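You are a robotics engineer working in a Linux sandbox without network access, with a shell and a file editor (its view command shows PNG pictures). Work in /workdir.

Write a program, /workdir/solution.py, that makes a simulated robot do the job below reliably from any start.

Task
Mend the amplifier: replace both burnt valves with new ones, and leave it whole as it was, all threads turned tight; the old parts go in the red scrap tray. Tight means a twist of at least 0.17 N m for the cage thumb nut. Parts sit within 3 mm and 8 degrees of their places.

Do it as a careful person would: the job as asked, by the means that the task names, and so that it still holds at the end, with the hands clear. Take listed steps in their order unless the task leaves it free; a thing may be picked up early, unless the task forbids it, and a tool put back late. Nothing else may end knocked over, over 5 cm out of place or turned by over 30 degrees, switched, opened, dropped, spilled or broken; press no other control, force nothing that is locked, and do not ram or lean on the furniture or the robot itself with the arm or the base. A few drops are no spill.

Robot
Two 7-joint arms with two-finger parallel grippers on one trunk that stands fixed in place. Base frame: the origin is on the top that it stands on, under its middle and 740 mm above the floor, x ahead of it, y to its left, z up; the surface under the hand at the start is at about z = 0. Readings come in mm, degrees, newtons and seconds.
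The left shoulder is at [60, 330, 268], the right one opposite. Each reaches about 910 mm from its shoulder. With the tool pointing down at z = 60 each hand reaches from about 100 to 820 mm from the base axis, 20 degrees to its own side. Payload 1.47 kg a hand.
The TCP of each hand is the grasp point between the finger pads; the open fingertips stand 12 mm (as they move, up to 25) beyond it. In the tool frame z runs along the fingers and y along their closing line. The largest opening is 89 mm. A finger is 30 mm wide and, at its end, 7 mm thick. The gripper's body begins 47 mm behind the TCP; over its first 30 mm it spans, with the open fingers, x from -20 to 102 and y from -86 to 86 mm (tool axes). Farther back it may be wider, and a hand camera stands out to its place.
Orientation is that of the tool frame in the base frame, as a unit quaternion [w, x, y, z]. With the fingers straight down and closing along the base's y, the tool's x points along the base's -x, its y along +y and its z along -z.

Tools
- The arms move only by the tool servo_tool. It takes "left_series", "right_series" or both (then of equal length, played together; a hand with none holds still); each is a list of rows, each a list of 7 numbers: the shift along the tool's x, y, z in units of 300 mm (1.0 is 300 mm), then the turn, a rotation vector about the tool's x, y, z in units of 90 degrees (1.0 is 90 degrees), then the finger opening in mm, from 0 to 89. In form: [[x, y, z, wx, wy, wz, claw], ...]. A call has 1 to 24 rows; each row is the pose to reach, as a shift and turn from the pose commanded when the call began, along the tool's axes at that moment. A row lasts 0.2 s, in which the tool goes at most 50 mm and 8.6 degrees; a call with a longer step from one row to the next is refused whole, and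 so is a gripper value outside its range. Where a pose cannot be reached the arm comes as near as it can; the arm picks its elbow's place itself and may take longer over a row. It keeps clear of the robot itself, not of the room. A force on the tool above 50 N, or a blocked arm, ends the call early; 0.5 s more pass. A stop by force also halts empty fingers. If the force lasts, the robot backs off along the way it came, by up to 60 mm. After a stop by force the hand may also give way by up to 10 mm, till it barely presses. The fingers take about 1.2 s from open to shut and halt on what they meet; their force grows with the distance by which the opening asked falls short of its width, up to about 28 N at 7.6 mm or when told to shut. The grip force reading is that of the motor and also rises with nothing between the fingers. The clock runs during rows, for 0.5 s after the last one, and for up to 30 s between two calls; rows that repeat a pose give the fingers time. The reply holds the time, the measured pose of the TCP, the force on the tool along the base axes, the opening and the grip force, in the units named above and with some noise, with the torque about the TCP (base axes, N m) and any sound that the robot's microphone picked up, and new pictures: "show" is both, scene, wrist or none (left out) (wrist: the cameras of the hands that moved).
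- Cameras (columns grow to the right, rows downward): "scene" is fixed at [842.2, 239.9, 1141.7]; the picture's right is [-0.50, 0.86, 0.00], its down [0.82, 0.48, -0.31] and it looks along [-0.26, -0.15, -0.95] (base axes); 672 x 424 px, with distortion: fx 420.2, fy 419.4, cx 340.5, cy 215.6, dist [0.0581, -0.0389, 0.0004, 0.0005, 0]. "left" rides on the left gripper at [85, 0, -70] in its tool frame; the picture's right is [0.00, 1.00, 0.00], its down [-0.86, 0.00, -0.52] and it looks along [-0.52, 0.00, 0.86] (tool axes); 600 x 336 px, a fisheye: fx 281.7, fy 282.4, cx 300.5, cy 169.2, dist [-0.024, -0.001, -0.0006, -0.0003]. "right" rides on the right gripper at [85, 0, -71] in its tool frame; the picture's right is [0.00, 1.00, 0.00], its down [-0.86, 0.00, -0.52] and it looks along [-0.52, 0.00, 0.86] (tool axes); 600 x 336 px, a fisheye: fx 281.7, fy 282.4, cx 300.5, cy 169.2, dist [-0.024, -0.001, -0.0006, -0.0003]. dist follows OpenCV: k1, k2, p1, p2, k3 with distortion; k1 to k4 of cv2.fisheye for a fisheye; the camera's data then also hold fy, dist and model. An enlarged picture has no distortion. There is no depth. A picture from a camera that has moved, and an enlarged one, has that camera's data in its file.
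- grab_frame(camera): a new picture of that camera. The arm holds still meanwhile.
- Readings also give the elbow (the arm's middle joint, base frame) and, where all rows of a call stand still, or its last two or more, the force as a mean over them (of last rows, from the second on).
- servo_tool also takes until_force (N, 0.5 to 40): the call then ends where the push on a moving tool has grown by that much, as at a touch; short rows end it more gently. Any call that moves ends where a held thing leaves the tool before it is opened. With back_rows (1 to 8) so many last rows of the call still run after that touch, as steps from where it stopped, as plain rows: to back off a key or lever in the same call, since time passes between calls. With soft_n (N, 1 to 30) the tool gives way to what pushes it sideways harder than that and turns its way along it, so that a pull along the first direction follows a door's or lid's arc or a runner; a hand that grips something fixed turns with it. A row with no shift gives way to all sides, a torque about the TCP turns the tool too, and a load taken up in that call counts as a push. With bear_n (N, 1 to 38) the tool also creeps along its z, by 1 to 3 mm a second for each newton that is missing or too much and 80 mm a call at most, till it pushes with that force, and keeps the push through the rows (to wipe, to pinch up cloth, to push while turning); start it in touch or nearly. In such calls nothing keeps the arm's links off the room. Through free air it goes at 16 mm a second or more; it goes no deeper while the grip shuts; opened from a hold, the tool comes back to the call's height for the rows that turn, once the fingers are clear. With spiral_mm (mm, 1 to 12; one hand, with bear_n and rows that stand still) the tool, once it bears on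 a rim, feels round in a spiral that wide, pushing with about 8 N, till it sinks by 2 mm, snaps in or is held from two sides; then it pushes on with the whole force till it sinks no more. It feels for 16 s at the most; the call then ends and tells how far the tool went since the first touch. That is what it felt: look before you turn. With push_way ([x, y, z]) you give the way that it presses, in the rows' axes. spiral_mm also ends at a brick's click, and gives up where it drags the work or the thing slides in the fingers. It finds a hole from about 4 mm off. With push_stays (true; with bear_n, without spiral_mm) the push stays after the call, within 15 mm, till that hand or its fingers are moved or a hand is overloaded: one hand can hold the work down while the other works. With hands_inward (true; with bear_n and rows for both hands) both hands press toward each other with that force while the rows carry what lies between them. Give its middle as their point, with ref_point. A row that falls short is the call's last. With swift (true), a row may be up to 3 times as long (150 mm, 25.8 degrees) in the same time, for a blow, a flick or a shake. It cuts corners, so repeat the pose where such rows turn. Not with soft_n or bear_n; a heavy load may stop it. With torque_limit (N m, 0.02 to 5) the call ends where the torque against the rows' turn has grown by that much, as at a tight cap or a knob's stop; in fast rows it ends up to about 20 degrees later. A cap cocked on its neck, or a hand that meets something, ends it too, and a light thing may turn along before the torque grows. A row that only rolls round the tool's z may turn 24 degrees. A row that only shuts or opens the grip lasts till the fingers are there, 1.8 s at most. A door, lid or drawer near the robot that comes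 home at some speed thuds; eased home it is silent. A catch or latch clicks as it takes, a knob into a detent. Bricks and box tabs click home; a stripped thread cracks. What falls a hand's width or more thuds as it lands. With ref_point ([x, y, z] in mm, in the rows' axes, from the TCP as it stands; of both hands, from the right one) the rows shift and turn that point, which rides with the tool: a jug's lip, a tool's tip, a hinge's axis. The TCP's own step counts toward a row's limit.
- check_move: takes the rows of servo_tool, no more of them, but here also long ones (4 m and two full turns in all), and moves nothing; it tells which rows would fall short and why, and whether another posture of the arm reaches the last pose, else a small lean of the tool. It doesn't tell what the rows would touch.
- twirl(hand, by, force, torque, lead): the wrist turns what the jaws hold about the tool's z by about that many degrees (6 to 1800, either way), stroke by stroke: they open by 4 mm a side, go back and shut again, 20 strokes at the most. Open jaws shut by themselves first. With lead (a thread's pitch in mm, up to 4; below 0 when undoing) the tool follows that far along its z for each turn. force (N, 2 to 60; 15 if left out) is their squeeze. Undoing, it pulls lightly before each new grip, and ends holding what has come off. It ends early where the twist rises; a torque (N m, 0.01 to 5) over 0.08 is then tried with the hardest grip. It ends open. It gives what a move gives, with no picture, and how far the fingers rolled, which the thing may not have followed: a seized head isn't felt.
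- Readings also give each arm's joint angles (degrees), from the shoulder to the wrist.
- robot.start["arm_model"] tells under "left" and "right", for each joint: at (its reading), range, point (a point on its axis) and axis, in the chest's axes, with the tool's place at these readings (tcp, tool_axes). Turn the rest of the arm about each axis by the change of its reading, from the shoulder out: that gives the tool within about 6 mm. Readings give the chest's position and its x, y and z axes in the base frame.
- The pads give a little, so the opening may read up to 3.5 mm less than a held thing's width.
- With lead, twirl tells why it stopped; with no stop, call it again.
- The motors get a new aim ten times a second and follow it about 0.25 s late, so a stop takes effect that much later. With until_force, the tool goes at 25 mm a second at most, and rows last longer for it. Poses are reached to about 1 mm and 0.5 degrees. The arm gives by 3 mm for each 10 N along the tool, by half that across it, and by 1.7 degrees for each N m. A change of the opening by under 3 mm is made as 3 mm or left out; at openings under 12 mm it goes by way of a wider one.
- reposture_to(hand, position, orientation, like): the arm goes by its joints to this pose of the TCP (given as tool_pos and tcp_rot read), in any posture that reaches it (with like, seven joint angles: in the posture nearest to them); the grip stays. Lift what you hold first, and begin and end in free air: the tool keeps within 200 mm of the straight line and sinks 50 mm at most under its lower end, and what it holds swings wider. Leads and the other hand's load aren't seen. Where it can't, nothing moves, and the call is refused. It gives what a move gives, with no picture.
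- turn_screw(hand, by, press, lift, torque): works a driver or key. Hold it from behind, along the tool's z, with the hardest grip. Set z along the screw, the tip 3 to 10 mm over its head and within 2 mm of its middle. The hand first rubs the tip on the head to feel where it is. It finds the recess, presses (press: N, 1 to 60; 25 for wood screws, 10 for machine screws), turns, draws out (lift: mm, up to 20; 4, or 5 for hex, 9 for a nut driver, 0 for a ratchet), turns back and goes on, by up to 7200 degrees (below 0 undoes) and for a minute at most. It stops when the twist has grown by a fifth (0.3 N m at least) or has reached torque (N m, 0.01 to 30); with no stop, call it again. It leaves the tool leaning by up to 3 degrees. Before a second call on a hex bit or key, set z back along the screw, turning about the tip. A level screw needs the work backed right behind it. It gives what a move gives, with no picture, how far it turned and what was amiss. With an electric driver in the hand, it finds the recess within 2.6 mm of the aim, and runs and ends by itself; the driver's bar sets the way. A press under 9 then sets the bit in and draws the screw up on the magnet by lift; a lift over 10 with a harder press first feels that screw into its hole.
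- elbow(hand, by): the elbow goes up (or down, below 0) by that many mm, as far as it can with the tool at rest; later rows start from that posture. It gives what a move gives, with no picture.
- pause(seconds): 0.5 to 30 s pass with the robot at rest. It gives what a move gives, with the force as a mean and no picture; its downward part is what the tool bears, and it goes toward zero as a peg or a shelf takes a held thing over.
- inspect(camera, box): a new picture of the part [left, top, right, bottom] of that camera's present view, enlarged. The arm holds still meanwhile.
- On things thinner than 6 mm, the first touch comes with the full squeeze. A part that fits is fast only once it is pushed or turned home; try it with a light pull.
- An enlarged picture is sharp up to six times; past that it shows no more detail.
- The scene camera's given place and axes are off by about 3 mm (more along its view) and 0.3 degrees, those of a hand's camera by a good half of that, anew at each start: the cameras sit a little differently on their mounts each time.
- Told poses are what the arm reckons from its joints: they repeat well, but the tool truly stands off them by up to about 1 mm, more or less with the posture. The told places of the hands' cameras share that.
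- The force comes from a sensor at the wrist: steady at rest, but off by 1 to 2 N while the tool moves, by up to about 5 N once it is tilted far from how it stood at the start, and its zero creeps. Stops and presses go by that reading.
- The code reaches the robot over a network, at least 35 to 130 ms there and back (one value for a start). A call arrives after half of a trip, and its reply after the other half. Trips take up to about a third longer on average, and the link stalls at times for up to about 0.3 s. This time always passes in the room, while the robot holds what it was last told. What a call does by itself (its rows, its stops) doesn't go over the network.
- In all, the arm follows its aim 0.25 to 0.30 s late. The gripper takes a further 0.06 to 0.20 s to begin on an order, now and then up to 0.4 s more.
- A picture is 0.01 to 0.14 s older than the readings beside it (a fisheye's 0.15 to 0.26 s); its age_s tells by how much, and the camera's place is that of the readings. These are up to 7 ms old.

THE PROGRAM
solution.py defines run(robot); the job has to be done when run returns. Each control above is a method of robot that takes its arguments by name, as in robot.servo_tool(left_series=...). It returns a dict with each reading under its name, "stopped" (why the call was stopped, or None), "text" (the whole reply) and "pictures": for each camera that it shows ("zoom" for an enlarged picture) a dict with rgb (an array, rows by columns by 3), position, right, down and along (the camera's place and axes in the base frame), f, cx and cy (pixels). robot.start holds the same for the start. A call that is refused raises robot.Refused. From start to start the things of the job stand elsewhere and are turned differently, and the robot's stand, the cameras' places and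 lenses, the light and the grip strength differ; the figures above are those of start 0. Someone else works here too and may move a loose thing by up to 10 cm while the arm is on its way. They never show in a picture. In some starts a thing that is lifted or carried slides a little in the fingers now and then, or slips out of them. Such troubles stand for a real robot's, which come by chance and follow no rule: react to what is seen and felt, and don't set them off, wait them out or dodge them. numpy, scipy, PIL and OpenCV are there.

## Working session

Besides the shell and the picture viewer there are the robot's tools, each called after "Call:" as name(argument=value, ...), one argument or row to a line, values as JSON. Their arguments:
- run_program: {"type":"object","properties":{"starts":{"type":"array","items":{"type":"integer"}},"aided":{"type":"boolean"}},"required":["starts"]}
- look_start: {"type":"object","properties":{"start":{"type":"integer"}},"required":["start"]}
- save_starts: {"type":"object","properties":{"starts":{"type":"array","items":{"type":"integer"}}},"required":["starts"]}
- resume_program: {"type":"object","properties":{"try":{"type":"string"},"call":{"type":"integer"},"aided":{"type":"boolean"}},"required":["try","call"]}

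Start 0 reads:
time_s: 0.0
left_tool_pos: [346.9, 306.4, 356.7]
left_tcp_rot: [0.0, 0.0, 1.0, 0.0]
left_wrist_force: [0.1, 0.1, 0.1]
left_wrist_torque: [-0.01, 0.02, 0.0]
left_opening: 88.8
left_grip_force: 0.1
left_joint angles: [68.7, -52.7, -36.2, 125.8, -28.5, 99.6, -140.4]
left_elbow: [13.1, 535.2, 479.1]
right_tool_pos: [433.9, -329.7, 356.8]
right_tcp_rot: [0.0, 0.0, 1.0, 0.0]
right_wrist_force: [0.0, 0.0, -0.1]
right_wrist_torque: [0.01, 0.01, -0.01]
right_opening: 88.8
right_grip_force: 0.1
right_joint angles: [-98.8, -63.4, 50.8, 110.7, 48.2, 111.8, 132.4]
right_elbow: [138.1, -92.0, 428.9]
chest position: [-0.1, 0.1, 267.9]
chest axes: [[1.0, 0.0, 0.0], [0.0, 1.0, 0.0], [0.0, 0.0, 1.0]]
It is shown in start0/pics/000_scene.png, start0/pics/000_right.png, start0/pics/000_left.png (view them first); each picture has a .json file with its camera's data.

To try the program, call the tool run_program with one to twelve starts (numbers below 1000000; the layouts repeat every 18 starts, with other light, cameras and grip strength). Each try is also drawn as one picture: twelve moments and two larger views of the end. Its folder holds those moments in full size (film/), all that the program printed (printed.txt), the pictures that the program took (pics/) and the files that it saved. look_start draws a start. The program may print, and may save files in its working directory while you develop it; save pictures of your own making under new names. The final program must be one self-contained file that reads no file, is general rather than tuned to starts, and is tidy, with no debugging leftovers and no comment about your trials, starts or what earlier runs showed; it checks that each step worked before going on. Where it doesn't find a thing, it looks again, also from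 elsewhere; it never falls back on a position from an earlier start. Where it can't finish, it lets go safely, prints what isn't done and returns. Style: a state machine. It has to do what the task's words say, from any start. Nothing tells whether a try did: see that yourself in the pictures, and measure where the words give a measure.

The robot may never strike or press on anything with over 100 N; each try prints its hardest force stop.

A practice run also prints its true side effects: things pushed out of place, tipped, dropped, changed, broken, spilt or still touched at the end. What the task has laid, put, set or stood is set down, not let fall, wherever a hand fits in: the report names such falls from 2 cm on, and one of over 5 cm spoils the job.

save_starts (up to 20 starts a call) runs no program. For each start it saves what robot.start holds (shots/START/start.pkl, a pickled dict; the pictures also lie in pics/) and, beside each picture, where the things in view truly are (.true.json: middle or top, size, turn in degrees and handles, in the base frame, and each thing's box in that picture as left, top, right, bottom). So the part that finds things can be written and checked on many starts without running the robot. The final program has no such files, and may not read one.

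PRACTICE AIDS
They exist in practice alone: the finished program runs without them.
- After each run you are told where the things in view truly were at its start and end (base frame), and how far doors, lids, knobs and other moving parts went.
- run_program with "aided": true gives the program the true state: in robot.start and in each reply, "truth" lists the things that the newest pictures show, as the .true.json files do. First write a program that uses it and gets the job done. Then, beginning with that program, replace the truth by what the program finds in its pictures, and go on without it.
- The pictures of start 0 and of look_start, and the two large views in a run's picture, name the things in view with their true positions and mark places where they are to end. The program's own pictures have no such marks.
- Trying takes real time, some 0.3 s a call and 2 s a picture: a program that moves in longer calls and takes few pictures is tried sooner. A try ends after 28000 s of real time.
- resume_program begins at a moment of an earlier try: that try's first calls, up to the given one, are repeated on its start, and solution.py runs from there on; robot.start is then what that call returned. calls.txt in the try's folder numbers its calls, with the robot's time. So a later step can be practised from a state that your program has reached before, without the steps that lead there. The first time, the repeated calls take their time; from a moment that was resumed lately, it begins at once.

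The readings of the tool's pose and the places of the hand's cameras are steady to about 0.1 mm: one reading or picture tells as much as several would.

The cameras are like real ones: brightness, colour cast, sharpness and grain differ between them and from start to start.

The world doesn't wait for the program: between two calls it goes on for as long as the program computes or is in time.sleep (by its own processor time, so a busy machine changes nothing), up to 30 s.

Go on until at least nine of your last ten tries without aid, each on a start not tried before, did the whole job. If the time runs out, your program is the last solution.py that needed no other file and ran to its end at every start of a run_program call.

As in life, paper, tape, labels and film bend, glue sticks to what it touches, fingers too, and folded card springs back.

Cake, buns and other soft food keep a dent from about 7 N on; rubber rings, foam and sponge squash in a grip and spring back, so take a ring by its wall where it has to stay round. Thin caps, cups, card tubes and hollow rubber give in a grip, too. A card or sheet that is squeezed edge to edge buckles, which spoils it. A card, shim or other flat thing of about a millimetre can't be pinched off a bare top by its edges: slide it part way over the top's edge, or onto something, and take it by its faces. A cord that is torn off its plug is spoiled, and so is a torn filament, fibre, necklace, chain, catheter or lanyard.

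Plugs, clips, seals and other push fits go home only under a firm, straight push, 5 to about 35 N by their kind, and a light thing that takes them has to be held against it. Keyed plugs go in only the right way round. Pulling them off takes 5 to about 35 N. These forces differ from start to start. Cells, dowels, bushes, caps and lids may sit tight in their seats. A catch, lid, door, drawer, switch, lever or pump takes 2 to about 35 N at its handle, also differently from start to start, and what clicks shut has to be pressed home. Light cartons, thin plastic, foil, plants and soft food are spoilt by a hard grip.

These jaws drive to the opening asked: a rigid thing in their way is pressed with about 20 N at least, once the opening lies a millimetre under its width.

```bash
cd /workdir; ls -laR . | head -50; cat start0/pics/*.json; nproc; free -g; python3 -c "import cv2, scipy, numpy; print(cv2.__version__, scipy.__version__, numpy.__version__)"
```

```text
.:
total 16
drwxr-xr-x  4 agent agent 4096 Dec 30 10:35 .
drwxr-xr-x 22 root  root  4096 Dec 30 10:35 ..
drwxr-xr-x  2 agent agent 4096 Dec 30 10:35 pics
drwxr-xr-x  3 agent agent 4096 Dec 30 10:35 start0

./pics:
total 8
drwxr-xr-x 2 agent agent 4096 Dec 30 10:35 .
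drwxr-xr-x 4 agent agent 4096 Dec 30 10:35 ..

./start0:
total 12
drwxr-xr-x 3 agent agent 4096 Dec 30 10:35 .
drwxr-xr-x 4 agent agent 4096 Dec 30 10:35 ..
drwxr-xr-x 2 agent agent 4096 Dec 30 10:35 pics

./start0/pics:
total 1052
drwxr-xr-x 2 agent agent   4096 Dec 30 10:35 .
drwxr-xr-x 3 agent agent   4096 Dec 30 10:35 ..
-rw-r--r-- 1 agent agent    271 Jan  1  1970 000_left.json
-rw-r--r-- 1 agent agent 346953 Jan  1  1970 000_left.png
-rw-r--r-- 1 agent agent    268 Jan  1  1970 000_right.json
-rw-r--r-- 1 agent agent 277306 Jan  1  1970 000_right.png
-rw-r--r-- 1 agent agent    272 Jan  1  1970 000_scene.json
-rw-r--r-- 1 agent agent 428559 Jan  1  1970 000_scene.png
{"position": [261.4, 306.3, 427.0], "right": [0.0003, 1.0, -0.0001], "down": [0.8558, -0.0001, 0.5172], "along": [0.5172, -0.0002, -0.8558], "f": 281.7, "cx": 300.5, "cy": 169.2, "fy": 282.4, "dist": [-0.024, -0.001, -0.0006, -0.0003], "model": "fisheye", "age_s": 0.256}{"position": [349.4, -330.0, 427.2], "right": [-0.0012, 1.0, -0.0008], "down": [0.8564, 0.0014, 0.5162], "along": [0.5162, 0.0, -0.8564], "f": 281.7, "cx": 300.5, "cy": 169.2, "fy": 282.4, "dist": [-0.024, -0.001, -0.0006, -0.0003], "model": "fisheye", "age_s": 0.225}{"position": [842.2, 239.9, 1141.7], "right": [-0.5041, 0.8636, 0.0], "down": [0.8222, 0.4799, -0.3061], "along": [-0.2644, -0.1543, -0.952], "f": 420.2, "cx": 340.5, "cy": 215.6, "fy": 419.4, "dist": [0.0581, -0.0389, 0.0004, 0.0005, 0], "model": "radial", "age_s": 0.09}2
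               total        used        free      shared  buff/cache   available
Mem:               3           0           3           0           0           3
Swap:              0           0           0
4.12.0 1.16.1 2.3.5
```

View /workdir/start0/pics/000_scene.png

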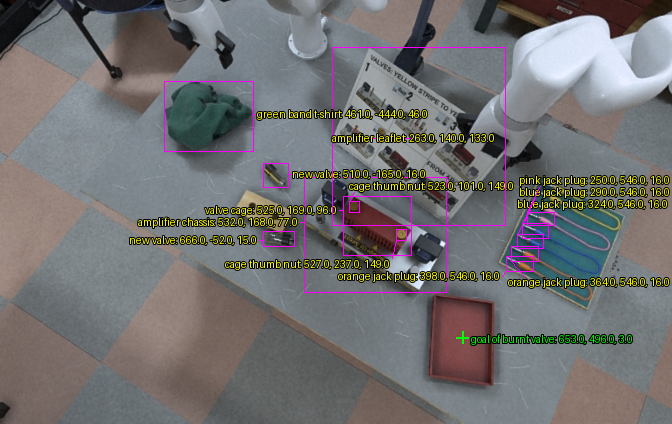

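View /workdir/start0/pics/000_right.png

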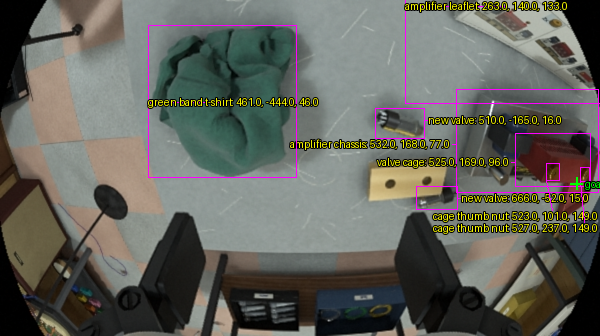

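View /workdir/start0/pics/000_left.png

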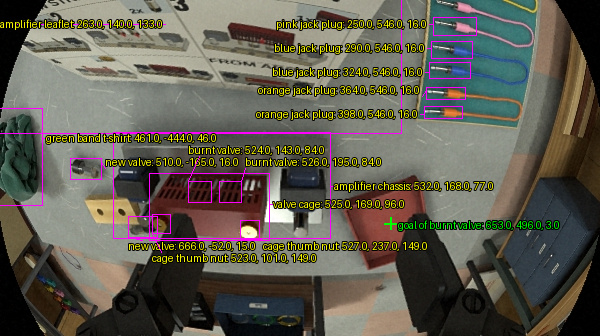

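Call:
save_starts(
  starts=[0,1,2,3,4,5,6,7,8,9,10,11,12,13,14,15,16,17],
)

```text
shots/0: start.pkl, pics/000_scene.true.json, pics/000_right.true.json, pics/000_left.true.json
shots/1: start.pkl, pics/000_scene.true.json, pics/000_right.true.json, pics/000_left.true.json
shots/2: start.pkl, pics/000_scene.true.json, pics/000_right.true.json, pics/000_left.true.json
shots/3: start.pkl, pics/000_scene.true.json, pics/000_right.true.json, pics/000_left.true.json
shots/4: start.pkl, pics/000_scene.true.json, pics/000_right.true.json, pics/000_left.true.json
shots/5: start.pkl, pics/000_scene.true.json, pics/000_right.true.json, pics/000_left.true.json
shots/6: start.pkl, pics/000_scene.true.json, pics/000_right.true.json, pics/000_left.true.json
shots/7: start.pkl, pics/000_scene.true.json, pics/000_right.true.json, pics/000_left.true.json
shots/8: start.pkl, pics/000_scene.true.json, pics/000_right.true.json, pics/000_left.true.json
shots/9: start.pkl, pics/000_scene.true.json, pics/000_right.true.json, pics/000_left.true.json
shots/10: start.pkl, pics/000_scene.true.json, pics/000_right.true.json, pics/000_left.true.json
shots/11: start.pkl, pics/000_scene.true.json, pics/000_right.true.json, pics/000_left.true.json
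shots/12: start.pkl, pics/000_scene.true.json, pics/000_right.true.json, pics/000_left.true.json
shots/13: start.pkl, pics/000_scene.true.json, pics/000_right.true.json, pics/000_left.true.json
shots/14: start.pkl, pics/000_scene.true.json, pics/000_right.true.json, pics/000_left.true.json
shots/15: start.pkl, pics/000_scene.true.json, pics/000_right.true.json, pics/000_left.true.json
shots/16: start.pkl, pics/000_scene.true.json, pics/000_right.true.json, pics/000_left.true.json
shots/17: start.pkl, pics/000_scene.true.json, pics/000_right.true.json, pics/000_left.true.json
```

```bash
cd /workdir; ls -la shots/0 shots/0/pics; cat shots/0/pics/000_scene.true.json; echo; cat shots/0/pics/000_left.true.json; python3 -c "
import pickle
d=pickle.load(open('shots/0/start.pkl','rb'))
for k,v in d.items():
    if k=='pictures':
        for c,p in v.items(): print(c,{a:(b if a!='rgb' else b.shape) for a,b in p.items()})
    else: print(k,repr(v))
"
```

```text
shots/0:
total 2036
drwxr-xr-x  3 agent agent    4096 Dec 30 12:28 .
drwxr-xr-x 20 agent agent    4096 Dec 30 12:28 ..
drwxr-xr-x  2 agent agent    4096 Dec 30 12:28 pics
-rw-r--r--  1 agent agent 2069354 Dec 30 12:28 start.pkl

shots/0/pics:
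total 1048
drwxr-xr-x 2 agent agent   4096 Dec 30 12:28 .
drwxr-xr-x 3 agent agent   4096 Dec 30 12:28 ..
-rw-r--r-- 1 agent agent    271 Jan  1  1970 000_left.json
-rw-r--r-- 1 agent agent 335766 Jan  1  1970 000_left.png
-rw-r--r-- 1 agent agent   2854 Jan  1  1970 000_left.true.json
-rw-r--r-- 1 agent agent    268 Jan  1  1970 000_right.json
-rw-r--r-- 1 agent agent 273292 Jan  1  1970 000_right.png
-rw-r--r-- 1 agent agent   2662 Jan  1  1970 000_right.true.json
-rw-r--r-- 1 agent agent    272 Jan  1  1970 000_scene.json
-rw-r--r-- 1 agent agent 428444 Jan  1  1970 000_scene.png
-rw-r--r-- 1 agent agent   2806 Jan  1  1970 000_scene.true.json
{"time_s": 0.0, "things": [{"name": "amplifier chassis", "centre": [532.0, 168.0, 77.0], "size": [360.0, 163.0, 153.0], "yaw": 88.0, "tilt": 0, "foot_top_z": [0.0, 153.0], "box": [304, 177, 446, 292]}, {"name": "valve cage", "centre": [525.0, 169.0, 96.0], "size": [168.0, 52.0, 92.0], "yaw": 88.0, "tilt": 0, "foot_top_z": [50.0, 143.0], "box": [343, 196, 411, 255]}, {"name": "new valve", "centre": [510.0, -165.0, 16.0], "size": [32.0, 32.0, 88.0], "yaw": -17.0, "tilt": 92, "foot_top_z": [-8.0, 40.0], "box": [263, 163, 288, 187]}, {"name": "new valve", "centre": [666.0, -52.0, 15.0], "size": [32.0, 32.0, 88.0], "yaw": 9.0, "tilt": 92, "foot_top_z": [-5.0, 36.0], "box": [263, 231, 294, 246]}, {"name": "cage thumb nut", "centre": [523.0, 101.0, 149.0], "size": [25.0, 25.0, 12.0], "yaw": 88.0, "tilt": 0, "foot_top_z": [143.0, 155.0], "box": [349, 201, 359, 212]}, {"name": "cage thumb nut", "centre": [527.0, 237.0, 149.0], "size": [25.0, 25.0, 12.0], "yaw": 88.0, "tilt": 0, "foot_top_z": [143.0, 155.0], "box": [396, 229, 406, 240]}, {"name": "burnt valve", "centre": [524.0, 143.0, 84.0], "size": [32.0, 32.0, 88.0], "yaw": 88.0, "tilt":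 0, "foot_top_z": [40.0, 128.0]}, {"name": "burnt valve", "centre": [526.0, 195.0, 84.0], "size": [32.0, 32.0, 88.0], "yaw": 88.0, "tilt": 0, "foot_top_z": [40.0, 128.0]}, {"name": "red scrap tray", "top": [653.0, 496.0, 3.0], "size": [142.0, 192.0], "yaw": 113.0}, {"name": "amplifier leaflet", "centre": [263.0, 140.0, 133.0], "size": [420.0, 193.0, 265.0], "yaw": 81.0, "tilt": 0, "foot_top_z": [0.0, 265.0], "box": [332, 47, 505, 225]}, {"name": "green band t-shirt", "centre": [461.0, -444.0, 46.0], "corners": [[381.0, -539.0, 5.0], [507.0, -562.0, 10.0], [548.0, -357.0, 67.0], [366.0, -342.0, 15.0]], "top_z": 141.0, "own_corners": [[363.0, -401.0, 2.0], [395.0, -420.0, 1.0], [365.0, -484.0, 30.0], [365.0, -469.0, 4.0]], "lies_open": 0.13, "neck": [520.0, -465.0, 79.0], "box": [164, 81, 253, 151]}, {"name": "orange jack plug", "centre": [364.0, 546.0, 16.0], "size": [14.0, 14.0, 72.0], "yaw": 0.0, "tilt": 90, "foot_top_z": [9.0, 23.0], "box": [511, 246, 538, 261]}, {"name": "blue jack plug", "centre": [324.0, 546.0, 16.0], "size": [14.0, 14.0, 72.0], "yaw": 178.0, "tilt": 90, "foot_top_z": [9.0, 23.0], "box": [517, 234, 543, 248]}, {"name": "orange jack plug", "centre": [398.0, 546.0, 16.0], "size": [14.0, 14.0, 72.0], "yaw": 1.0, "tilt": 90, "foot_top_z": [9.0, 23.0], "box": [506, 256, 533, 271]}, {"name": "blue jack plug", "centre": [290.0, 546.0, 16.0], "size": [14.0, 14.0, 72.0], "yaw": 1.0, "tilt": 90, "foot_top_z": [9.0, 23.0], "box": [522, 223, 548, 238]}, {"name": "pink jack plug", "centre": [250.0, 546.0, 16.0], "size": [14.0, 14.0, 72.0], "yaw": 178.0, "tilt": 90, "foot_top_z": [9.0, 23.0], "box": [527, 212, 554, 225]}]}
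{"time_s": 0.0, "things": [{"name": "amplifier chassis", "centre": [532.0, 168.0, 77.0], "size": [360.0, 163.0, 153.0], "yaw": 88.0, "tilt": 0, "foot_top_z": [0.0, 153.0], "box": [113, 132, 330, 238]}, {"name": "valve cage", "centre": [525.0, 169.0, 96.0], "size": [168.0, 52.0, 92.0], "yaw": 88.0, "tilt": 0, "foot_top_z": [50.0, 143.0], "box": [149, 173, 269, 240]}, {"name": "new valve", "centre": [510.0, -165.0, 16.0], "size": [32.0, 32.0, 88.0], "yaw": -17.0, "tilt": 92, "foot_top_z": [-8.0, 40.0], "box": [70, 158, 101, 179]}, {"name": "new valve", "centre": [666.0, -52.0, 15.0], "size": [32.0, 32.0, 88.0], "yaw": 9.0, "tilt": 92, "foot_top_z": [-5.0, 36.0], "box": [128, 216, 157, 237]}, {"name": "cage thumb nut", "centre": [523.0, 101.0, 149.0], "size": [25.0, 25.0, 12.0], "yaw": 88.0, "tilt": 0, "foot_top_z": [143.0, 155.0], "box": [152, 214, 170, 233]}, {"name": "cage thumb nut", "centre": [527.0, 237.0, 149.0], "size": [25.0, 25.0, 12.0], "yaw": 88.0, "tilt": 0, "foot_top_z": [143.0, 155.0], "box": [240, 220, 259, 239]}, {"name": "burnt valve", "centre": [524.0, 143.0, 84.0], "size": [32.0, 32.0, 88.0], "yaw": 88.0, "tilt": 0, "foot_top_z": [40.0, 128.0], "box": [188, 181, 211, 202]}, {"name": "burnt valve", "centre": [526.0, 195.0, 84.0], "size": [32.0, 32.0, 88.0], "yaw": 88.0, "tilt": 0, "foot_top_z": [40.0, 128.0], "box": [219, 181, 241, 202]}, {"name": "red scrap tray", "top": [653.0, 496.0, 3.0], "size": [142.0, 192.0], "yaw": 113.0}, {"name": "amplifier leaflet", "centre": [263.0, 140.0, 133.0], "size": [420.0, 193.0, 265.0], "yaw": 81.0, "tilt": 0, "foot_top_z": [0.0, 265.0], "box": [-7, -81, 401, 133]}, {"name": "green band t-shirt", "centre": [461.0, -444.0, 46.0], "corners": [[381.0, -539.0, 5.0], [507.0, -562.0, 10.0], [548.0, -357.0, 67.0], [366.0, -342.0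, 15.0]], "top_z": 141.0, "own_corners": [[363.0, -401.0, 2.0], [395.0, -420.0, 1.0], [365.0, -484.0, 30.0], [365.0, -469.0, 4.0]], "lies_open": 0.13, "neck": [520.0, -465.0, 79.0], "box": [-7, 108, 42, 205]}, {"name": "orange jack plug", "centre": [364.0, 546.0, 16.0], "size": [14.0, 14.0, 72.0], "yaw": 0.0, "tilt": 90, "foot_top_z": [9.0, 23.0], "box": [426, 87, 465, 99]}, {"name": "blue jack plug", "centre": [324.0, 546.0, 16.0], "size": [14.0, 14.0, 72.0], "yaw": 178.0, "tilt": 90, "foot_top_z": [9.0, 23.0], "box": [429, 62, 470, 78]}, {"name": "orange jack plug", "centre": [398.0, 546.0, 16.0], "size": [14.0, 14.0, 72.0], "yaw": 1.0, "tilt": 90, "foot_top_z": [9.0, 23.0], "box": [424, 106, 462, 118]}, {"name": "blue jack plug", "centre": [290.0, 546.0, 16.0], "size": [14.0, 14.0, 72.0], "yaw": 1.0, "tilt": 90, "foot_top_z": [9.0, 23.0], "box": [431, 41, 472, 58]}, {"name": "pink jack plug", "centre": [250.0, 546.0, 16.0], "size": [14.0, 14.0, 72.0], "yaw": 178.0, "tilt": 90, "foot_top_z": [9.0, 23.0], "box": [433, 17, 476, 35]}]}stopped None
text 'time_s: 0.0\nleft_tool_pos: [346.9, 306.4, 356.7]\nleft_tcp_rot: [0.0, 0.0, 1.0, 0.0]\nleft_wrist_force: [0.1, 0.1, 0.1]\nleft_wrist_torque: [-0.01, 0.02, 0.0]\nleft_opening: 88.8\nleft_grip_force: 0.1\nleft_joint angles: [68.7, -52.7, -36.2, 125.8, -28.5, 99.6, -140.4]\nleft_elbow: [13.1, 535.2, 479.1]\nright_tool_pos: [433.9, -329.7, 356.8]\nright_tcp_rot: [0.0, 0.0, 1.0, 0.0]\nright_wrist_force: [0.0, 0.0, -0.1]\nright_wrist_torque: [0.01, 0.01, -0.01]\nright_opening: 88.8\nright_grip_force: 0.1\nright_joint angles: [-98.8, -63.4, 50.8, 110.7, 48.2, 111.8, 132.4]\nright_elbow: [138.1, -92.0, 428.9]\nchest position: [-0.1, 0.1, 267.9]\nchest axes: [[1.0, 0.0, 0.0], [0.0, 1.0, 0.0], [0.0, 0.0, 1.0]]'
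time_s 0.0
left_tool_pos [346.9, 306.4, 356.7]
left_tcp_rot [0.0, 0.0, 1.0, 0.0]
left_wrist_force [0.1, 0.1, 0.1]
left_wrist_torque [-0.01, 0.02, 0.0]
left_opening 88.8
left_grip_force 0.1
left_joint angles [68.7, -52.7, -36.2, 125.8, -28.5, 99.6, -140.4]
left_elbow [13.1, 535.2, 479.1]
right_tool_pos [433.9, -329.7, 356.8]
right_tcp_rot [0.0, 0.0, 1.0, 0.0]
right_wrist_force [0.0, 0.0, -0.1]
right_wrist_torque [0.01, 0.01, -0.01]
right_opening 88.8
right_grip_force 0.1
right_joint angles [-98.8, -63.4, 50.8, 110.7, 48.2, 111.8, 132.4]
right_elbow [138.1, -92.0, 428.9]
chest position [-0.1, 0.1, 267.9]
chest axes [[1.0, 0.0, 0.0], [0.0, 1.0, 0.0], [0.0, 0.0, 1.0]]
scene {'position': array([ 842.2,  239.9, 1141.7]), 'right': array([-0.5041,  0.8636,  0.    ]), 'down': array([ 0.8222,  0.4799, -0.3061]), 'along': array([-0.2644, -0.1543, -0.952 ]), 'f': 420.2, 'cx': 340.5, 'cy': 215.6, 'fy': 419.4, 'dist': array([ 0.0581, -0.0389,  0.0004,  0.0005,  0.    ]), 'model': 'radial', 'age_s': 0.09, 'rgb': (424, 672, 3)}
right {'position': array([ 349.4, -330. ,  427.2]), 'right': array([-1.2e-03,  1.0e+00, -8.0e-04]), 'down': array([0.8564, 0.0014, 0.5162]), 'along': array([ 0.5162,  0.    , -0.8564]), 'f': 281.7, 'cx': 300.5, 'cy': 169.2, 'fy': 282.4, 'dist': array([-0.024 , -0.001 , -0.0006, -0.0003]), 'model': 'fisheye', 'age_s': 0.225, 'rgb': (336, 600, 3)}
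left {'position': array([261.4, 306.3, 427. ]), 'right': array([ 3.e-04,  1.e+00, -1.e-04]), 'down': array([ 8.558e-01, -1.000e-04,  5.172e-01]), 'along': array([ 5.172e-01, -2.000e-04, -8.558e-01]), 'f': 281.7, 'cx': 300.5, 'cy': 169.2, 'fy': 282.4, 'dist': array([-0.024 , -0.001 , -0.0006, -0.0003]), 'model': 'fisheye', 'age_s': 0.256, 'rgb': (336, 600, 3)}
arm_model {'left': {'at': [68.69, -52.75, -36.16, 125.84, -28.5, 99.57, -140.39], 'range': [[-175.0, 175.0], [-116.0, 118.0], [-175.0, 175.0], [-3.0, 181.0], [-175.0, 175.0], [-95.0, 178.0], [-175.0, 175.0]], 'point': [[60.0, 330.0, 0.0], [60.0, 330.0, 0.0], [-24.8, 547.3, 177.4], [13.4, 534.6, 211.1], [288.2, 354.7, 335.4], [288.2, 354.7, 335.4], [346.8, 306.3, 238.4]], 'axis': [[0.0, 0.0, -1.0], [0.9316, 0.3635, 0.0], [0.2893, -0.7415, -0.6053], [0.6223, 0.6262, -0.4697], [-0.759, 0.6294, -0.1665], [0.6382, 0.7699, 0.0009], [-0.0008, -0.0005, 1.0]], 'slides': [False, False, False, False, False, False, False], 'tcp': [346.9, 306.3, 88.6], 'tool_axes': [[-1.0, 0.0009, -0.0008], [0.0009, 1.0, 0.0005], [0.0008, 0.0005, -1.0]]}, 'right': {'at': [-98.85, -63.41, 50.78, 110.73, 48.23, 111.75, 132.39], 'range': [[-175.0, 175.0], [-116.0, 118.0], [-175.0, 175.0], [-3.0, 181.0], [-175.0, 175.0], [-95.0, 178.0], [-175.0, 175.0]], 'point': [[60.0, -330.0, 0.0], [60.0, -330.0, 0.0], [100.3, -71.1, 131.2], [138.2, -92.0, 160.8], [382.6, -273.7, 335.7], [382.6, -273.7, 335.7], [433.8, -329.8, 238.6]], 'axis': [[0.0, 0.0, 1.0], [0.9881, -0.1538, 0.0], [0.1375, 0.8836, 0.4475], [0.678, 0.2454, -0.6929], [0.6267, -0.6856, 0.3704], [0.7382, 0.6746, -0.0002], [-0.0002, 0.0, -1.0]], 'slides': [False, False, False, False, False, False, False], 'tcp': [433.8, -329.8, 88.8], 'tool_axes': [[-1.0, -0.0005, 0.0002], [-0.0005, 1.0, 0.0], [-0.0002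, 0.0, -1.0]]}}
```

```bash
cd /workdir; mkdir -p v; cat > sumtruth.py <<'E'
import json,pickle
for s in range(18):
    T=json.load(open(f'shots/{s}/pics/000_scene.true.json'))['things']
    d=pickle.load(open(f'shots/{s}/start.pkl','rb'))
    print('---',s,'cam',d['pictures']['scene']['position'],d['pictures']['scene']['f'],'L',d['left_tool_pos'],'R',d['right_tool_pos'], d['chest position'])
    for t in T:
        print('   ',t['name'],t.get('centre',t.get('top')),t.get('size'),t.get('yaw'),t.get('tilt'))
E
python3 sumtruth.py
python3 -c "
import cv2,numpy as np
for k in range(3):
    ims=[cv2.imread(f'shots/{s}/pics/000_scene.png') for s in range(6*k,6*k+6)]
    ims=[cv2.resize(i,(672,424)) for i in ims]
    cv2.imwrite(f'v/sc{k}.png',np.vstack([np.hstack(ims[0:2]),np.hstack(ims[2:4]),np.hstack(ims[4:6])]))
"
```

```text
--- 0 cam [ 842.2  239.9 1141.7] 420.2 L [346.9, 306.4, 356.7] R [433.9, -329.7, 356.8] [-0.1, 0.1, 267.9]
    amplifier chassis [532.0, 168.0, 77.0] [360.0, 163.0, 153.0] 88.0 0
    valve cage [525.0, 169.0, 96.0] [168.0, 52.0, 92.0] 88.0 0
    new valve [510.0, -165.0, 16.0] [32.0, 32.0, 88.0] -17.0 92
    new valve [666.0, -52.0, 15.0] [32.0, 32.0, 88.0] 9.0 92
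    cage thumb nut [523.0, 101.0, 149.0] [25.0, 25.0, 12.0] 88.0 0
    cage thumb nut [527.0, 237.0, 149.0] [25.0, 25.0, 12.0] 88.0 0
    burnt valve [524.0, 143.0, 84.0] [32.0, 32.0, 88.0] 88.0 0
    burnt valve [526.0, 195.0, 84.0] [32.0, 32.0, 88.0] 88.0 0
    red scrap tray [653.0, 496.0, 3.0] [142.0, 192.0] 113.0 None
    amplifier leaflet [263.0, 140.0, 133.0] [420.0, 193.0, 265.0] 81.0 0
    green band t-shirt [461.0, -444.0, 46.0] None None None
    orange jack plug [364.0, 546.0, 16.0] [14.0, 14.0, 72.0] 0.0 90
    blue jack plug [324.0, 546.0, 16.0] [14.0, 14.0, 72.0] 178.0 90
    orange jack plug [398.0, 546.0, 16.0] [14.0, 14.0, 72.0] 1.0 90
    blue jack plug [290.0, 546.0, 16.0] [14.0, 14.0, 72.0] 1.0 90
    pink jack plug [250.0, 546.0, 16.0] [14.0, 14.0, 72.0] 178.0 90
--- 1 cam [ 876.   208.6 1081.3] 430.3 L [320.9, 224.4, 385.5] R [379.0, -99.8, 416.5] [0.1, -0.0, 268.2]
    amplifier chassis [621.0, 130.0, 77.0] [360.0, 163.0, 153.0] 58.0 0
    valve cage [615.0, 133.0, 96.0] [168.0, 52.0, 92.0] 58.0 0
    new valve [673.0, -112.0, 15.0] [32.0, 32.0, 88.0] 22.0 92
    new valve [691.0, -235.0, 15.0] [32.0, 32.0, 88.0] -13.0 92
    cage thumb nut [579.0, 76.0, 149.0] [25.0, 25.0, 12.0] 58.0 0
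    cage thumb nut [651.0, 191.0, 149.0] [25.0, 25.0, 12.0] 58.0 0
    burnt valve [601.0, 111.0, 84.0] [32.0, 32.0, 88.0] 58.0 0
    burnt valve [629.0, 155.0, 84.0] [32.0, 32.0, 88.0] 58.0 0
    red scrap tray [689.0, 432.0, 3.0] [142.0, 192.0] 85.0 None
    amplifier leaflet [281.0, 25.0, 133.0] [420.0, 193.0, 265.0] 95.0 0
--- 2 cam [ 778.5   92.1 1158.1] 565.5 L [344.2, 186.4, 422.4] R [381.8, -87.5, 411.2] [-0.0, -0.0, 268.0]
    amplifier chassis [568.0, 88.0, 77.0] [360.0, 163.0, 153.0] 102.0 0
    valve cage [562.0, 87.0, 96.0] [168.0, 52.0, 92.0] 102.0 0
    new valve [523.0, -355.0, 16.0] [32.0, 32.0, 88.0] 41.0 92
    new valve [583.0, -237.0, 54.0] [32.0, 32.0, 88.0] 80.0 0
    cage thumb nut [576.0, 20.0, 149.0] [25.0, 25.0, 12.0] 102.0 0
    cage thumb nut [548.0, 153.0, 149.0] [25.0, 25.0, 12.0] 102.0 0
    burnt valve [568.0, 61.0, 84.0] [32.0, 32.0, 88.0] 102.0 0
    burnt valve [557.0, 112.0, 84.0] [32.0, 32.0, 88.0] 102.0 0
    red scrap tray [575.0, 414.0, 3.0] [142.0, 192.0] 71.0 None
    amplifier leaflet [213.0, -21.0, 133.0] [420.0, 193.0, 265.0] 93.0 0
--- 3 cam [ 792.  -201.3 1072.9] 368.9 L [361.4, 150.6, 399.8] R [372.0, -122.4, 392.9] [0.1, -0.1, 267.8]
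    amplifier chassis [495.0, 60.0, 77.0] [360.0, 163.0, 153.0] 112.0 0
    valve cage [489.0, 57.0, 96.0] [168.0, 52.0, 92.0] 112.0 0
    new valve [608.0, -277.0, 54.0] [32.0, 32.0, 88.0] 85.0 0
    new valve [518.0, -187.0, 16.0] [32.0, 32.0, 88.0] -98.0 93
    cage thumb nut [514.0, -6.0, 149.0] [25.0, 25.0, 12.0] 112.0 0
    cage thumb nut [464.0, 120.0, 149.0] [25.0, 25.0, 12.0] 112.0 0
    burnt valve [498.0, 33.0, 84.0] [32.0, 32.0, 88.0] 112.0 0
    burnt valve [479.0, 81.0, 84.0] [32.0, 32.0, 88.0] 112.0 0
    red scrap tray [615.0, 391.0, 3.0] [142.0, 192.0] 94.0 None
    amplifier leaflet [217.0, -18.0, 133.0] [420.0, 193.0, 265.0] 86.0 0
--- 4 cam [ 928.6  246.9 1070.9] 421.0 L [343.3, 190.0, 353.9] R [372.5, -122.3, 425.9] [-0.1, -0.0, 268.0]
    amplifier chassis [502.0, 38.0, 77.0] [360.0, 163.0, 153.0] 85.0 0
    valve cage [495.0, 39.0, 96.0] [168.0, 52.0, 92.0] 85.0 0
    new valve [685.0, -267.0, 15.0] [32.0, 32.0, 88.0] 175.0 92
    new valve [624.0, -250.0, 54.0] [32.0, 32.0, 88.0] 87.0 0
    cage thumb nut [489.0, -29.0, 149.0] [25.0, 25.0, 12.0] 85.0 0
    cage thumb nut [502.0, 107.0, 149.0] [25.0, 25.0, 12.0] 85.0 0
    burnt valve [493.0, 13.0, 84.0] [32.0, 32.0, 88.0] 85.0 0
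    burnt valve [498.0, 65.0, 84.0] [32.0, 32.0, 88.0] 85.0 0
    red scrap tray [609.0, 380.0, 3.0] [142.0, 192.0] 96.0 None
    amplifier leaflet [281.0, -77.0, 133.0] [420.0, 193.0, 265.0] 92.0 0
    blue jack plug [324.0, 396.0, 16.0] [14.0, 14.0, 72.0] 178.0 90
    orange jack plug [364.0, 396.0, 16.0] [14.0, 14.0, 72.0] 0.0 90
    blue jack plug [290.0, 396.0, 16.0] [14.0, 14.0, 72.0] 1.0 90
    orange jack plug [398.0, 396.0, 16.0] [14.0, 14.0, 72.0] 1.0 90
    pink jack plug [250.0, 396.0, 16.0] [14.0, 14.0, 72.0] 178.0 90
    pink jack plug [216.0, 396.0, 16.0] [14.0, 14.0, 72.0] 1.0 90
--- 5 cam [ 814.1  224.1 1076. ] 451.6 L [346.6, 182.6, 356.1] R [377.9, -102.6, 391.4] [0.1, -0.0, 268.0]
    amplifier chassis [569.0, 65.0, 77.0] [360.0, 163.0, 153.0] 65.0 0
    valve cage [564.0, 68.0, 96.0] [168.0, 52.0, 92.0] 65.0 0
    new valve [580.0, -267.0, 54.0] [32.0, 32.0, 88.0] 90.0 0
    new valve [634.0, -249.0, 16.0] [32.0, 32.0, 88.0] 161.0 92
    cage thumb nut [535.0, 6.0, 149.0] [25.0, 25.0, 12.0] 65.0 0
    cage thumb nut [592.0, 130.0, 149.0] [25.0, 25.0, 12.0] 65.0 0
    burnt valve [553.0, 44.0, 84.0] [32.0, 32.0, 88.0] 65.0 0
    burnt valve [574.0, 91.0, 84.0] [32.0, 32.0, 88.0] 65.0 0
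    red scrap tray [590.0, 374.0, 3.0] [142.0, 192.0] 79.0 None
    amplifier leaflet [236.0, 110.0, 133.0] [420.0, 193.0, 265.0] 92.0 0
    orange jack plug [348.0, 446.0, 16.0] [14.0, 14.0, 72.0] 1.0 90
    orange jack plug [314.0, 446.0, 16.0] [14.0, 14.0, 72.0] 0.0 90
    blue jack plug [274.0, 446.0, 16.0] [14.0, 14.0, 72.0] 178.0 90
    blue jack plug [240.0, 446.0, 16.0] [14.0, 14.0, 72.0] 1.0 90
    valve block [580.0, -230.0, 12.0] [150.0, 70.0, 23.0] 90.0 0
--- 6 cam [ 823.5  233.7 1056.8] 432.6 L [356.3, 162.3, 418.0] R [378.2, -102.5, 359.9] [0.0, -0.1, 268.0]
    amplifier chassis [585.0, 65.0, 77.0] [360.0, 163.0, 153.0] 98.0 0
    valve cage [579.0, 64.0, 96.0] [168.0, 52.0, 92.0] 98.0 0
    new valve [596.0, -294.0, 54.0] [32.0, 32.0, 88.0] 87.0 0
    new valve [601.0, -220.0, 54.0] [32.0, 32.0, 88.0] 87.0 0
    cage thumb nut [588.0, -3.0, 149.0] [25.0, 25.0, 12.0] 98.0 0
    cage thumb nut [569.0, 131.0, 149.0] [25.0, 25.0, 12.0] 98.0 0
    burnt valve [582.0, 38.0, 84.0] [32.0, 32.0, 88.0] 98.0 0
    burnt valve [575.0, 90.0, 84.0] [32.0, 32.0, 88.0] 98.0 0
    red scrap tray [612.0, 371.0, 3.0] [142.0, 192.0] 96.0 None
    amplifier leaflet [221.0, 31.0, 133.0] [420.0, 193.0, 265.0] 105.0 0
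    valve block [598.0, -257.0, 12.0] [150.0, 70.0, 23.0] 87.0 0
--- 7 cam [ 836.  -141.9 1116.9] 364.4 L [383.5, 259.2, 364.2] R [379.6, -93.8, 439.6] [-0.0, -0.0, 267.9]
    amplifier chassis [541.0, 87.0, 77.0] [360.0, 163.0, 153.0] 135.0 0
    valve cage [537.0, 83.0, 96.0] [168.0, 52.0, 92.0] 135.0 0
    new valve [654.0, -310.0, 15.0] [32.0, 32.0, 88.0] -76.0 92
    new valve [458.0, -209.0, 16.0] [32.0, 32.0, 88.0] -50.0 92
    cage thumb nut [585.0, 35.0, 149.0] [25.0, 25.0, 12.0] 135.0 0
    cage thumb nut [488.0, 130.0, 149.0] [25.0, 25.0, 12.0] 135.0 0
    burnt valve [555.0, 64.0, 84.0] [32.0, 32.0, 88.0] 135.0 0
    burnt valve [518.0, 101.0, 84.0] [32.0, 32.0, 88.0] 135.0 0
    red scrap tray [552.0, 415.0, 3.0] [142.0, 192.0] 92.0 None
    amplifier leaflet [226.0, 91.0, 133.0] [420.0, 193.0, 265.0] 92.0 0
    orange jack plug [348.0, 446.0, 16.0] [14.0, 14.0, 72.0] 1.0 90
    orange jack plug [314.0, 446.0, 16.0] [14.0, 14.0, 72.0] 0.0 90
    blue jack plug [274.0, 446.0, 16.0] [14.0, 14.0, 72.0] 178.0 90
    red scrap tray [552.0, 415.0, 15.0] [150.0, 200.0, 30.0] 92.0 0
    blue jack plug [240.0, 446.0, 16.0] [14.0, 14.0, 72.0] 1.0 90
    pink jack plug [200.0, 446.0, 16.0] [14.0, 14.0, 72.0] 178.0 90
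--- 8 cam [ 766.6  169.8 1098.4] 474.9 L [351.3, 172.7, 393.1] R [527.6, -81.9, 355.3] [-0.0, 0.0, 267.8]
    amplifier chassis [463.0, 96.0, 77.0] [360.0, 163.0, 153.0] 89.0 0
    valve cage [456.0, 96.0, 96.0] [168.0, 52.0, 92.0] 89.0 0
    new valve [545.0, -296.0, 54.0] [32.0, 32.0, 88.0] 95.0 0
    new valve [659.0, -199.0, 15.0] [32.0, 32.0, 88.0] -90.0 92
    cage thumb nut [455.0, 28.0, 149.0] [25.0, 25.0, 12.0] 89.0 0
    cage thumb nut [457.0, 164.0, 149.0] [25.0, 25.0, 12.0] 89.0 0
    burnt valve [456.0, 70.0, 84.0] [32.0, 32.0, 88.0] 89.0 0
    burnt valve [456.0, 122.0, 84.0] [32.0, 32.0, 88.0] 89.0 0
    red scrap tray [559.0, 403.0, 3.0] [142.0, 192.0] 90.0 None
    valve block [542.0, -259.0, 12.0] [150.0, 70.0, 23.0] 95.0 0
    amplifier leaflet [167.0, 6.0, 133.0] [420.0, 193.0, 265.0] 91.0 0
--- 9 cam [ 959.9  237.5 1080.8] 404.2 L [370.5, 278.2, 441.1] R [433.7, -330.5, 357.0] [-0.1, 0.0, 267.9]
    amplifier chassis [522.0, 124.0, 77.0] [360.0, 163.0, 153.0] 74.0 0
    valve cage [515.0, 125.0, 96.0] [168.0, 52.0, 92.0] 74.0 0
    new valve [650.0, -261.0, 54.0] [32.0, 32.0, 88.0] 98.0 0
    new valve [713.0, -220.0, 16.0] [32.0, 32.0, 88.0] -9.0 93
    cage thumb nut [497.0, 60.0, 149.0] [25.0, 25.0, 12.0] 74.0 0
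    cage thumb nut [534.0, 191.0, 149.0] [25.0, 25.0, 12.0] 74.0 0
    burnt valve [508.0, 100.0, 84.0] [32.0, 32.0, 88.0] 74.0 0
    burnt valve [522.0, 151.0, 84.0] [32.0, 32.0, 88.0] 74.0 0
    red scrap tray [680.0, 431.0, 3.0] [142.0, 192.0] 87.0 None
    green band t-shirt [461.0, -494.0, 46.0] None None None
    amplifier leaflet [269.0, 163.0, 133.0] [420.0, 193.0, 265.0] 87.0 0
    valve block [645.0, -225.0, 12.0] [150.0, 70.0, 23.0] 98.0 0
--- 10 cam [ 808.    26.7 1178. ] 515.1 L [354.5, 167.5, 412.2] R [365.1, -140.8, 421.3] [-0.1, -0.1, 268.0]
    amplifier chassis [503.0, 77.0, 77.0] [360.0, 163.0, 153.0] 68.0 0
    valve cage [497.0, 79.0, 96.0] [168.0, 52.0, 92.0] 68.0 0
    new valve [643.0, -322.0, 15.0] [32.0, 32.0, 88.0] -29.0 92
    new valve [492.0, -335.0, 15.0] [32.0, 32.0, 88.0] -72.0 92
    cage thumb nut [472.0, 16.0, 149.0] [25.0, 25.0, 12.0] 68.0 0
    cage thumb nut [522.0, 142.0, 149.0] [25.0, 25.0, 12.0] 68.0 0
    burnt valve [487.0, 55.0, 84.0] [32.0, 32.0, 88.0] 68.0 0
    burnt valve [506.0, 103.0, 84.0] [32.0, 32.0, 88.0] 68.0 0
    red scrap tray [518.0, 426.0, 3.0] [142.0, 192.0] 82.0 None
    amplifier leaflet [231.0, 126.0, 133.0] [420.0, 193.0, 265.0] 93.0 0
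--- 11 cam [ 816.7   72.7 1105.7] 514.0 L [386.1, 253.9, 406.9] R [366.3, -138.7, 434.6] [-0.0, -0.1, 268.1]
    amplifier chassis [475.0, 80.0, 77.0] [360.0, 163.0, 153.0] 92.0 0
    valve cage [469.0, 80.0, 96.0] [168.0, 52.0, 92.0] 92.0 0
    new valve [544.0, -262.0, 54.0] [32.0, 32.0, 88.0] 79.0 0
    new valve [558.0, -189.0, 54.0] [32.0, 32.0, 88.0] 79.0 0
    cage thumb nut [471.0, 12.0, 149.0] [25.0, 25.0, 12.0] 92.0 0
    cage thumb nut [467.0, 148.0, 149.0] [25.0, 25.0, 12.0] 92.0 0
    burnt valve [470.0, 54.0, 84.0] [32.0, 32.0, 88.0] 92.0 0
    burnt valve [468.0, 106.0, 84.0] [32.0, 32.0, 88.0] 92.0 0
    red scrap tray [581.0, 387.0, 3.0] [142.0, 192.0] 104.0 None
    amplifier leaflet [222.0, 22.0, 133.0] [420.0, 193.0, 265.0] 75.0 0
    orange jack plug [348.0, 446.0, 16.0] [14.0, 14.0, 72.0] 1.0 90
    orange jack plug [314.0, 446.0, 16.0] [14.0, 14.0, 72.0] 0.0 90
--- 12 cam [ 995.9   83.8 1479.3] 570.0 L [324.7, 219.3, 361.9] R [549.4, -330.7, 357.3] [0.0, 0.1, 267.9]
    amplifier chassis [536.0, 140.0, 77.0] [360.0, 163.0, 153.0] 82.0 0
    valve cage [529.0, 140.0, 96.0] [168.0, 52.0, 92.0] 82.0 0
    new valve [590.0, -282.0, 15.0] [32.0, 32.0, 88.0] -99.0 92
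    new valve [591.0, -75.0, 15.0] [32.0, 32.0, 88.0] 91.0 92
    cage thumb nut [520.0, 73.0, 149.0] [25.0, 25.0, 12.0] 82.0 0
    cage thumb nut [539.0, 208.0, 149.0] [25.0, 25.0, 12.0] 82.0 0
    burnt valve [526.0, 115.0, 84.0] [32.0, 32.0, 88.0] 82.0 0
    burnt valve [533.0, 166.0, 84.0] [32.0, 32.0, 88.0] 82.0 0
    red scrap tray [565.0, 472.0, 3.0] [142.0, 192.0] 55.0 None
    amplifier leaflet [274.0, 146.0, 133.0] [420.0, 193.0, 265.0] 84.0 0
    green band t-shirt [461.0, -494.0, 46.0] None None None
    valve block [622.0, -183.0, 12.0] [150.0, 70.0, 23.0] 88.0 0
    blue jack plug [324.0, 496.0, 16.0] [14.0, 14.0, 72.0] 178.0 90
    blue jack plug [290.0, 496.0, 16.0] [14.0, 14.0, 72.0] 1.0 90
--- 13 cam [ 872.9  153.2 1125.6] 570.0 L [328.8, 212.2, 416.0] R [379.9, -95.8, 340.4] [-0.0, 0.3, 267.9]
    amplifier chassis [568.0, 68.0, 77.0] [360.0, 163.0, 153.0] 88.0 0
    valve cage [561.0, 68.0, 96.0] [168.0, 52.0, 92.0] 88.0 0
    new valve [665.0, -236.0, 15.0] [32.0, 32.0, 88.0] -3.0 92
    new valve [604.0, -138.0, 40.0] [32.0, 32.0, 88.0] -40.0 36
    cage thumb nut [559.0, 0.0, 149.0] [25.0, 25.0, 12.0] 88.0 0
    cage thumb nut [563.0, 136.0, 149.0] [25.0, 25.0, 12.0] 88.0 0
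    burnt valve [560.0, 42.0, 84.0] [32.0, 32.0, 88.0] 88.0 0
    burnt valve [562.0, 94.0, 84.0] [32.0, 32.0, 88.0] 88.0 0
    red scrap tray [563.0, 417.0, 3.0] [142.0, 192.0] 55.0 None
    amplifier leaflet [220.0, 0.0, 133.0] [420.0, 193.0, 265.0] 83.0 0
    valve block [602.0, -242.0, 12.0] [150.0, 70.0, 23.0] 85.0 0
--- 14 cam [ 852.3  221.4 1136.5] 463.6 L [342.7, 189.3, 348.9] R [370.6, -128.2, 375.2] [-0.1, -0.0, 268.2]
    amplifier chassis [617.0, 23.0, 77.0] [360.0, 163.0, 153.0] 74.0 0
    valve cage [611.0, 25.0, 96.0] [168.0, 52.0, 92.0] 74.0 0
    new valve [573.0, -300.0, 15.0] [32.0, 32.0, 88.0] -1.0 92
    new valve [631.0, -416.0, 15.0] [32.0, 32.0, 88.0] -92.0 92
    cage thumb nut [593.0, -41.0, 149.0] [25.0, 25.0, 12.0] 74.0 0
    cage thumb nut [629.0, 90.0, 149.0] [25.0, 25.0, 12.0] 74.0 0
    burnt valve [604.0, 0.0, 84.0] [32.0, 32.0, 88.0] 74.0 0
    burnt valve [618.0, 50.0, 84.0] [32.0, 32.0, 88.0] 74.0 0
    red scrap tray [622.0, 369.0, 3.0] [142.0, 192.0] 58.0 None
    amplifier leaflet [269.0, 104.0, 133.0] [420.0, 193.0, 265.0] 92.0 0
    blue jack plug [324.0, 396.0, 16.0] [14.0, 14.0, 72.0] 178.0 90
    orange jack plug [364.0, 396.0, 16.0] [14.0, 14.0, 72.0] 0.0 90
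    blue jack plug [290.0, 396.0, 16.0] [14.0, 14.0, 72.0] 1.0 90
    orange jack plug [398.0, 396.0, 16.0] [14.0, 14.0, 72.0] 1.0 90
    pink jack plug [250.0, 396.0, 16.0] [14.0, 14.0, 72.0] 178.0 90
    pink jack plug [216.0, 396.0, 16.0] [14.0, 14.0, 72.0] 1.0 90
--- 15 cam [ 783.4   -5.3 1130.8] 472.5 L [379.0, 266.1, 372.4] R [383.1, -79.4, 357.1] [-0.1, -0.1, 268.0]
    amplifier chassis [653.0, 92.0, 77.0] [360.0, 163.0, 153.0] 85.0 0
    valve cage [647.0, 93.0, 96.0] [168.0, 52.0, 92.0] 85.0 0
    new valve [601.0, -313.0, 54.0] [32.0, 32.0, 88.0] 95.0 0
    new valve [480.0, -233.0, 15.0] [32.0, 32.0, 88.0] -79.0 92
    cage thumb nut [641.0, 25.0, 149.0] [25.0, 25.0, 12.0] 85.0 0
    cage thumb nut [653.0, 161.0, 149.0] [25.0, 25.0, 12.0] 85.0 0
    burnt valve [644.0, 67.0, 84.0] [32.0, 32.0, 88.0] 85.0 0
    burnt valve [649.0, 119.0, 84.0] [32.0, 32.0, 88.0] 85.0 0
    red scrap tray [589.0, 417.0, 3.0] [142.0, 192.0] 85.0 None
    amplifier leaflet [219.0, 76.0, 133.0] [420.0, 193.0, 265.0] 94.0 0
    orange jack plug [348.0, 446.0, 16.0] [14.0, 14.0, 72.0] 1.0 90
    orange jack plug [314.0, 446.0, 16.0] [14.0, 14.0, 72.0] 0.0 90
    blue jack plug [274.0, 446.0, 16.0] [14.0, 14.0, 72.0] 178.0 90
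    blue jack plug [240.0, 446.0, 16.0] [14.0, 14.0, 72.0] 1.0 90
    pink jack plug [200.0, 446.0, 16.0] [14.0, 14.0, 72.0] 178.0 90
    red scrap tray [589.0, 417.0, 15.0] [150.0, 200.0, 30.0] 85.0 0
--- 16 cam [ 749.3  253.7 1105.9] 410.4 L [332.1, 206.4, 409.5] R [367.8, -134.7, 440.5] [0.1, -0.0, 267.9]
    amplifier chassis [597.0, 65.0, 77.0] [360.0, 163.0, 153.0] 113.0 0
    valve cage [591.0, 62.0, 96.0] [168.0, 52.0, 92.0] 113.0 0
    new valve [572.0, -324.0, 15.0] [32.0, 32.0, 88.0] 81.0 92
    new valve [634.0, -165.0, 15.0] [32.0, 32.0, 88.0] 178.0 92
    cage thumb nut [618.0, 0.0, 149.0] [25.0, 25.0, 12.0] 113.0 0
    cage thumb nut [564.0, 124.0, 149.0] [25.0, 25.0, 12.0] 113.0 0
    burnt valve [602.0, 38.0, 84.0] [32.0, 32.0, 88.0] 113.0 0
    burnt valve [581.0, 86.0, 84.0] [32.0, 32.0, 88.0] 113.0 0
    red scrap tray [557.0, 385.0, 3.0] [142.0, 192.0] 88.0 None
    amplifier leaflet [234.0, 44.0, 133.0] [420.0, 193.0, 265.0] 101.0 0
--- 17 cam [ 877.6  137.2 1175.8] 451.4 L [419.5, 380.0, 354.9] R [326.7, -330.2, 355.1] [-0.2, 0.0, 268.1]
    amplifier chassis [658.0, 166.0, 77.0] [360.0, 163.0, 153.0] 92.0 0
    valve cage [651.0, 166.0, 96.0] [168.0, 52.0, 92.0] 92.0 0
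    new valve [578.0, -137.0, 15.0] [32.0, 32.0, 88.0] -7.0 92
    new valve [690.0, -87.0, 15.0] [32.0, 32.0, 88.0] -8.0 92
    cage thumb nut [653.0, 98.0, 149.0] [25.0, 25.0, 12.0] 92.0 0
    cage thumb nut [649.0, 234.0, 149.0] [25.0, 25.0, 12.0] 92.0 0
    burnt valve [652.0, 140.0, 84.0] [32.0, 32.0, 88.0] 92.0 0
    burnt valve [650.0, 192.0, 84.0] [32.0, 32.0, 88.0] 92.0 0
    red scrap tray [674.0, 464.0, 3.0] [142.0, 192.0] 98.0 None
    amplifier leaflet [278.0, 229.0, 133.0] [420.0, 193.0, 265.0] 96.0 0
    green band t-shirt [461.0, -444.0, 46.0] None None None
    orange jack plug [398.0, 546.0, 16.0] [14.0, 14.0, 72.0] 1.0 90
    orange jack plug [364.0, 546.0, 16.0] [14.0, 14.0, 72.0] 0.0 90
    blue jack plug [324.0, 546.0, 16.0] [14.0, 14.0, 72.0] 178.0 90
    blue jack plug [290.0, 546.0, 16.0] [14.0, 14.0, 72.0] 1.0 90
    pink jack plug [250.0, 546.0, 16.0] [14.0, 14.0, 72.0] 178.0 90
```

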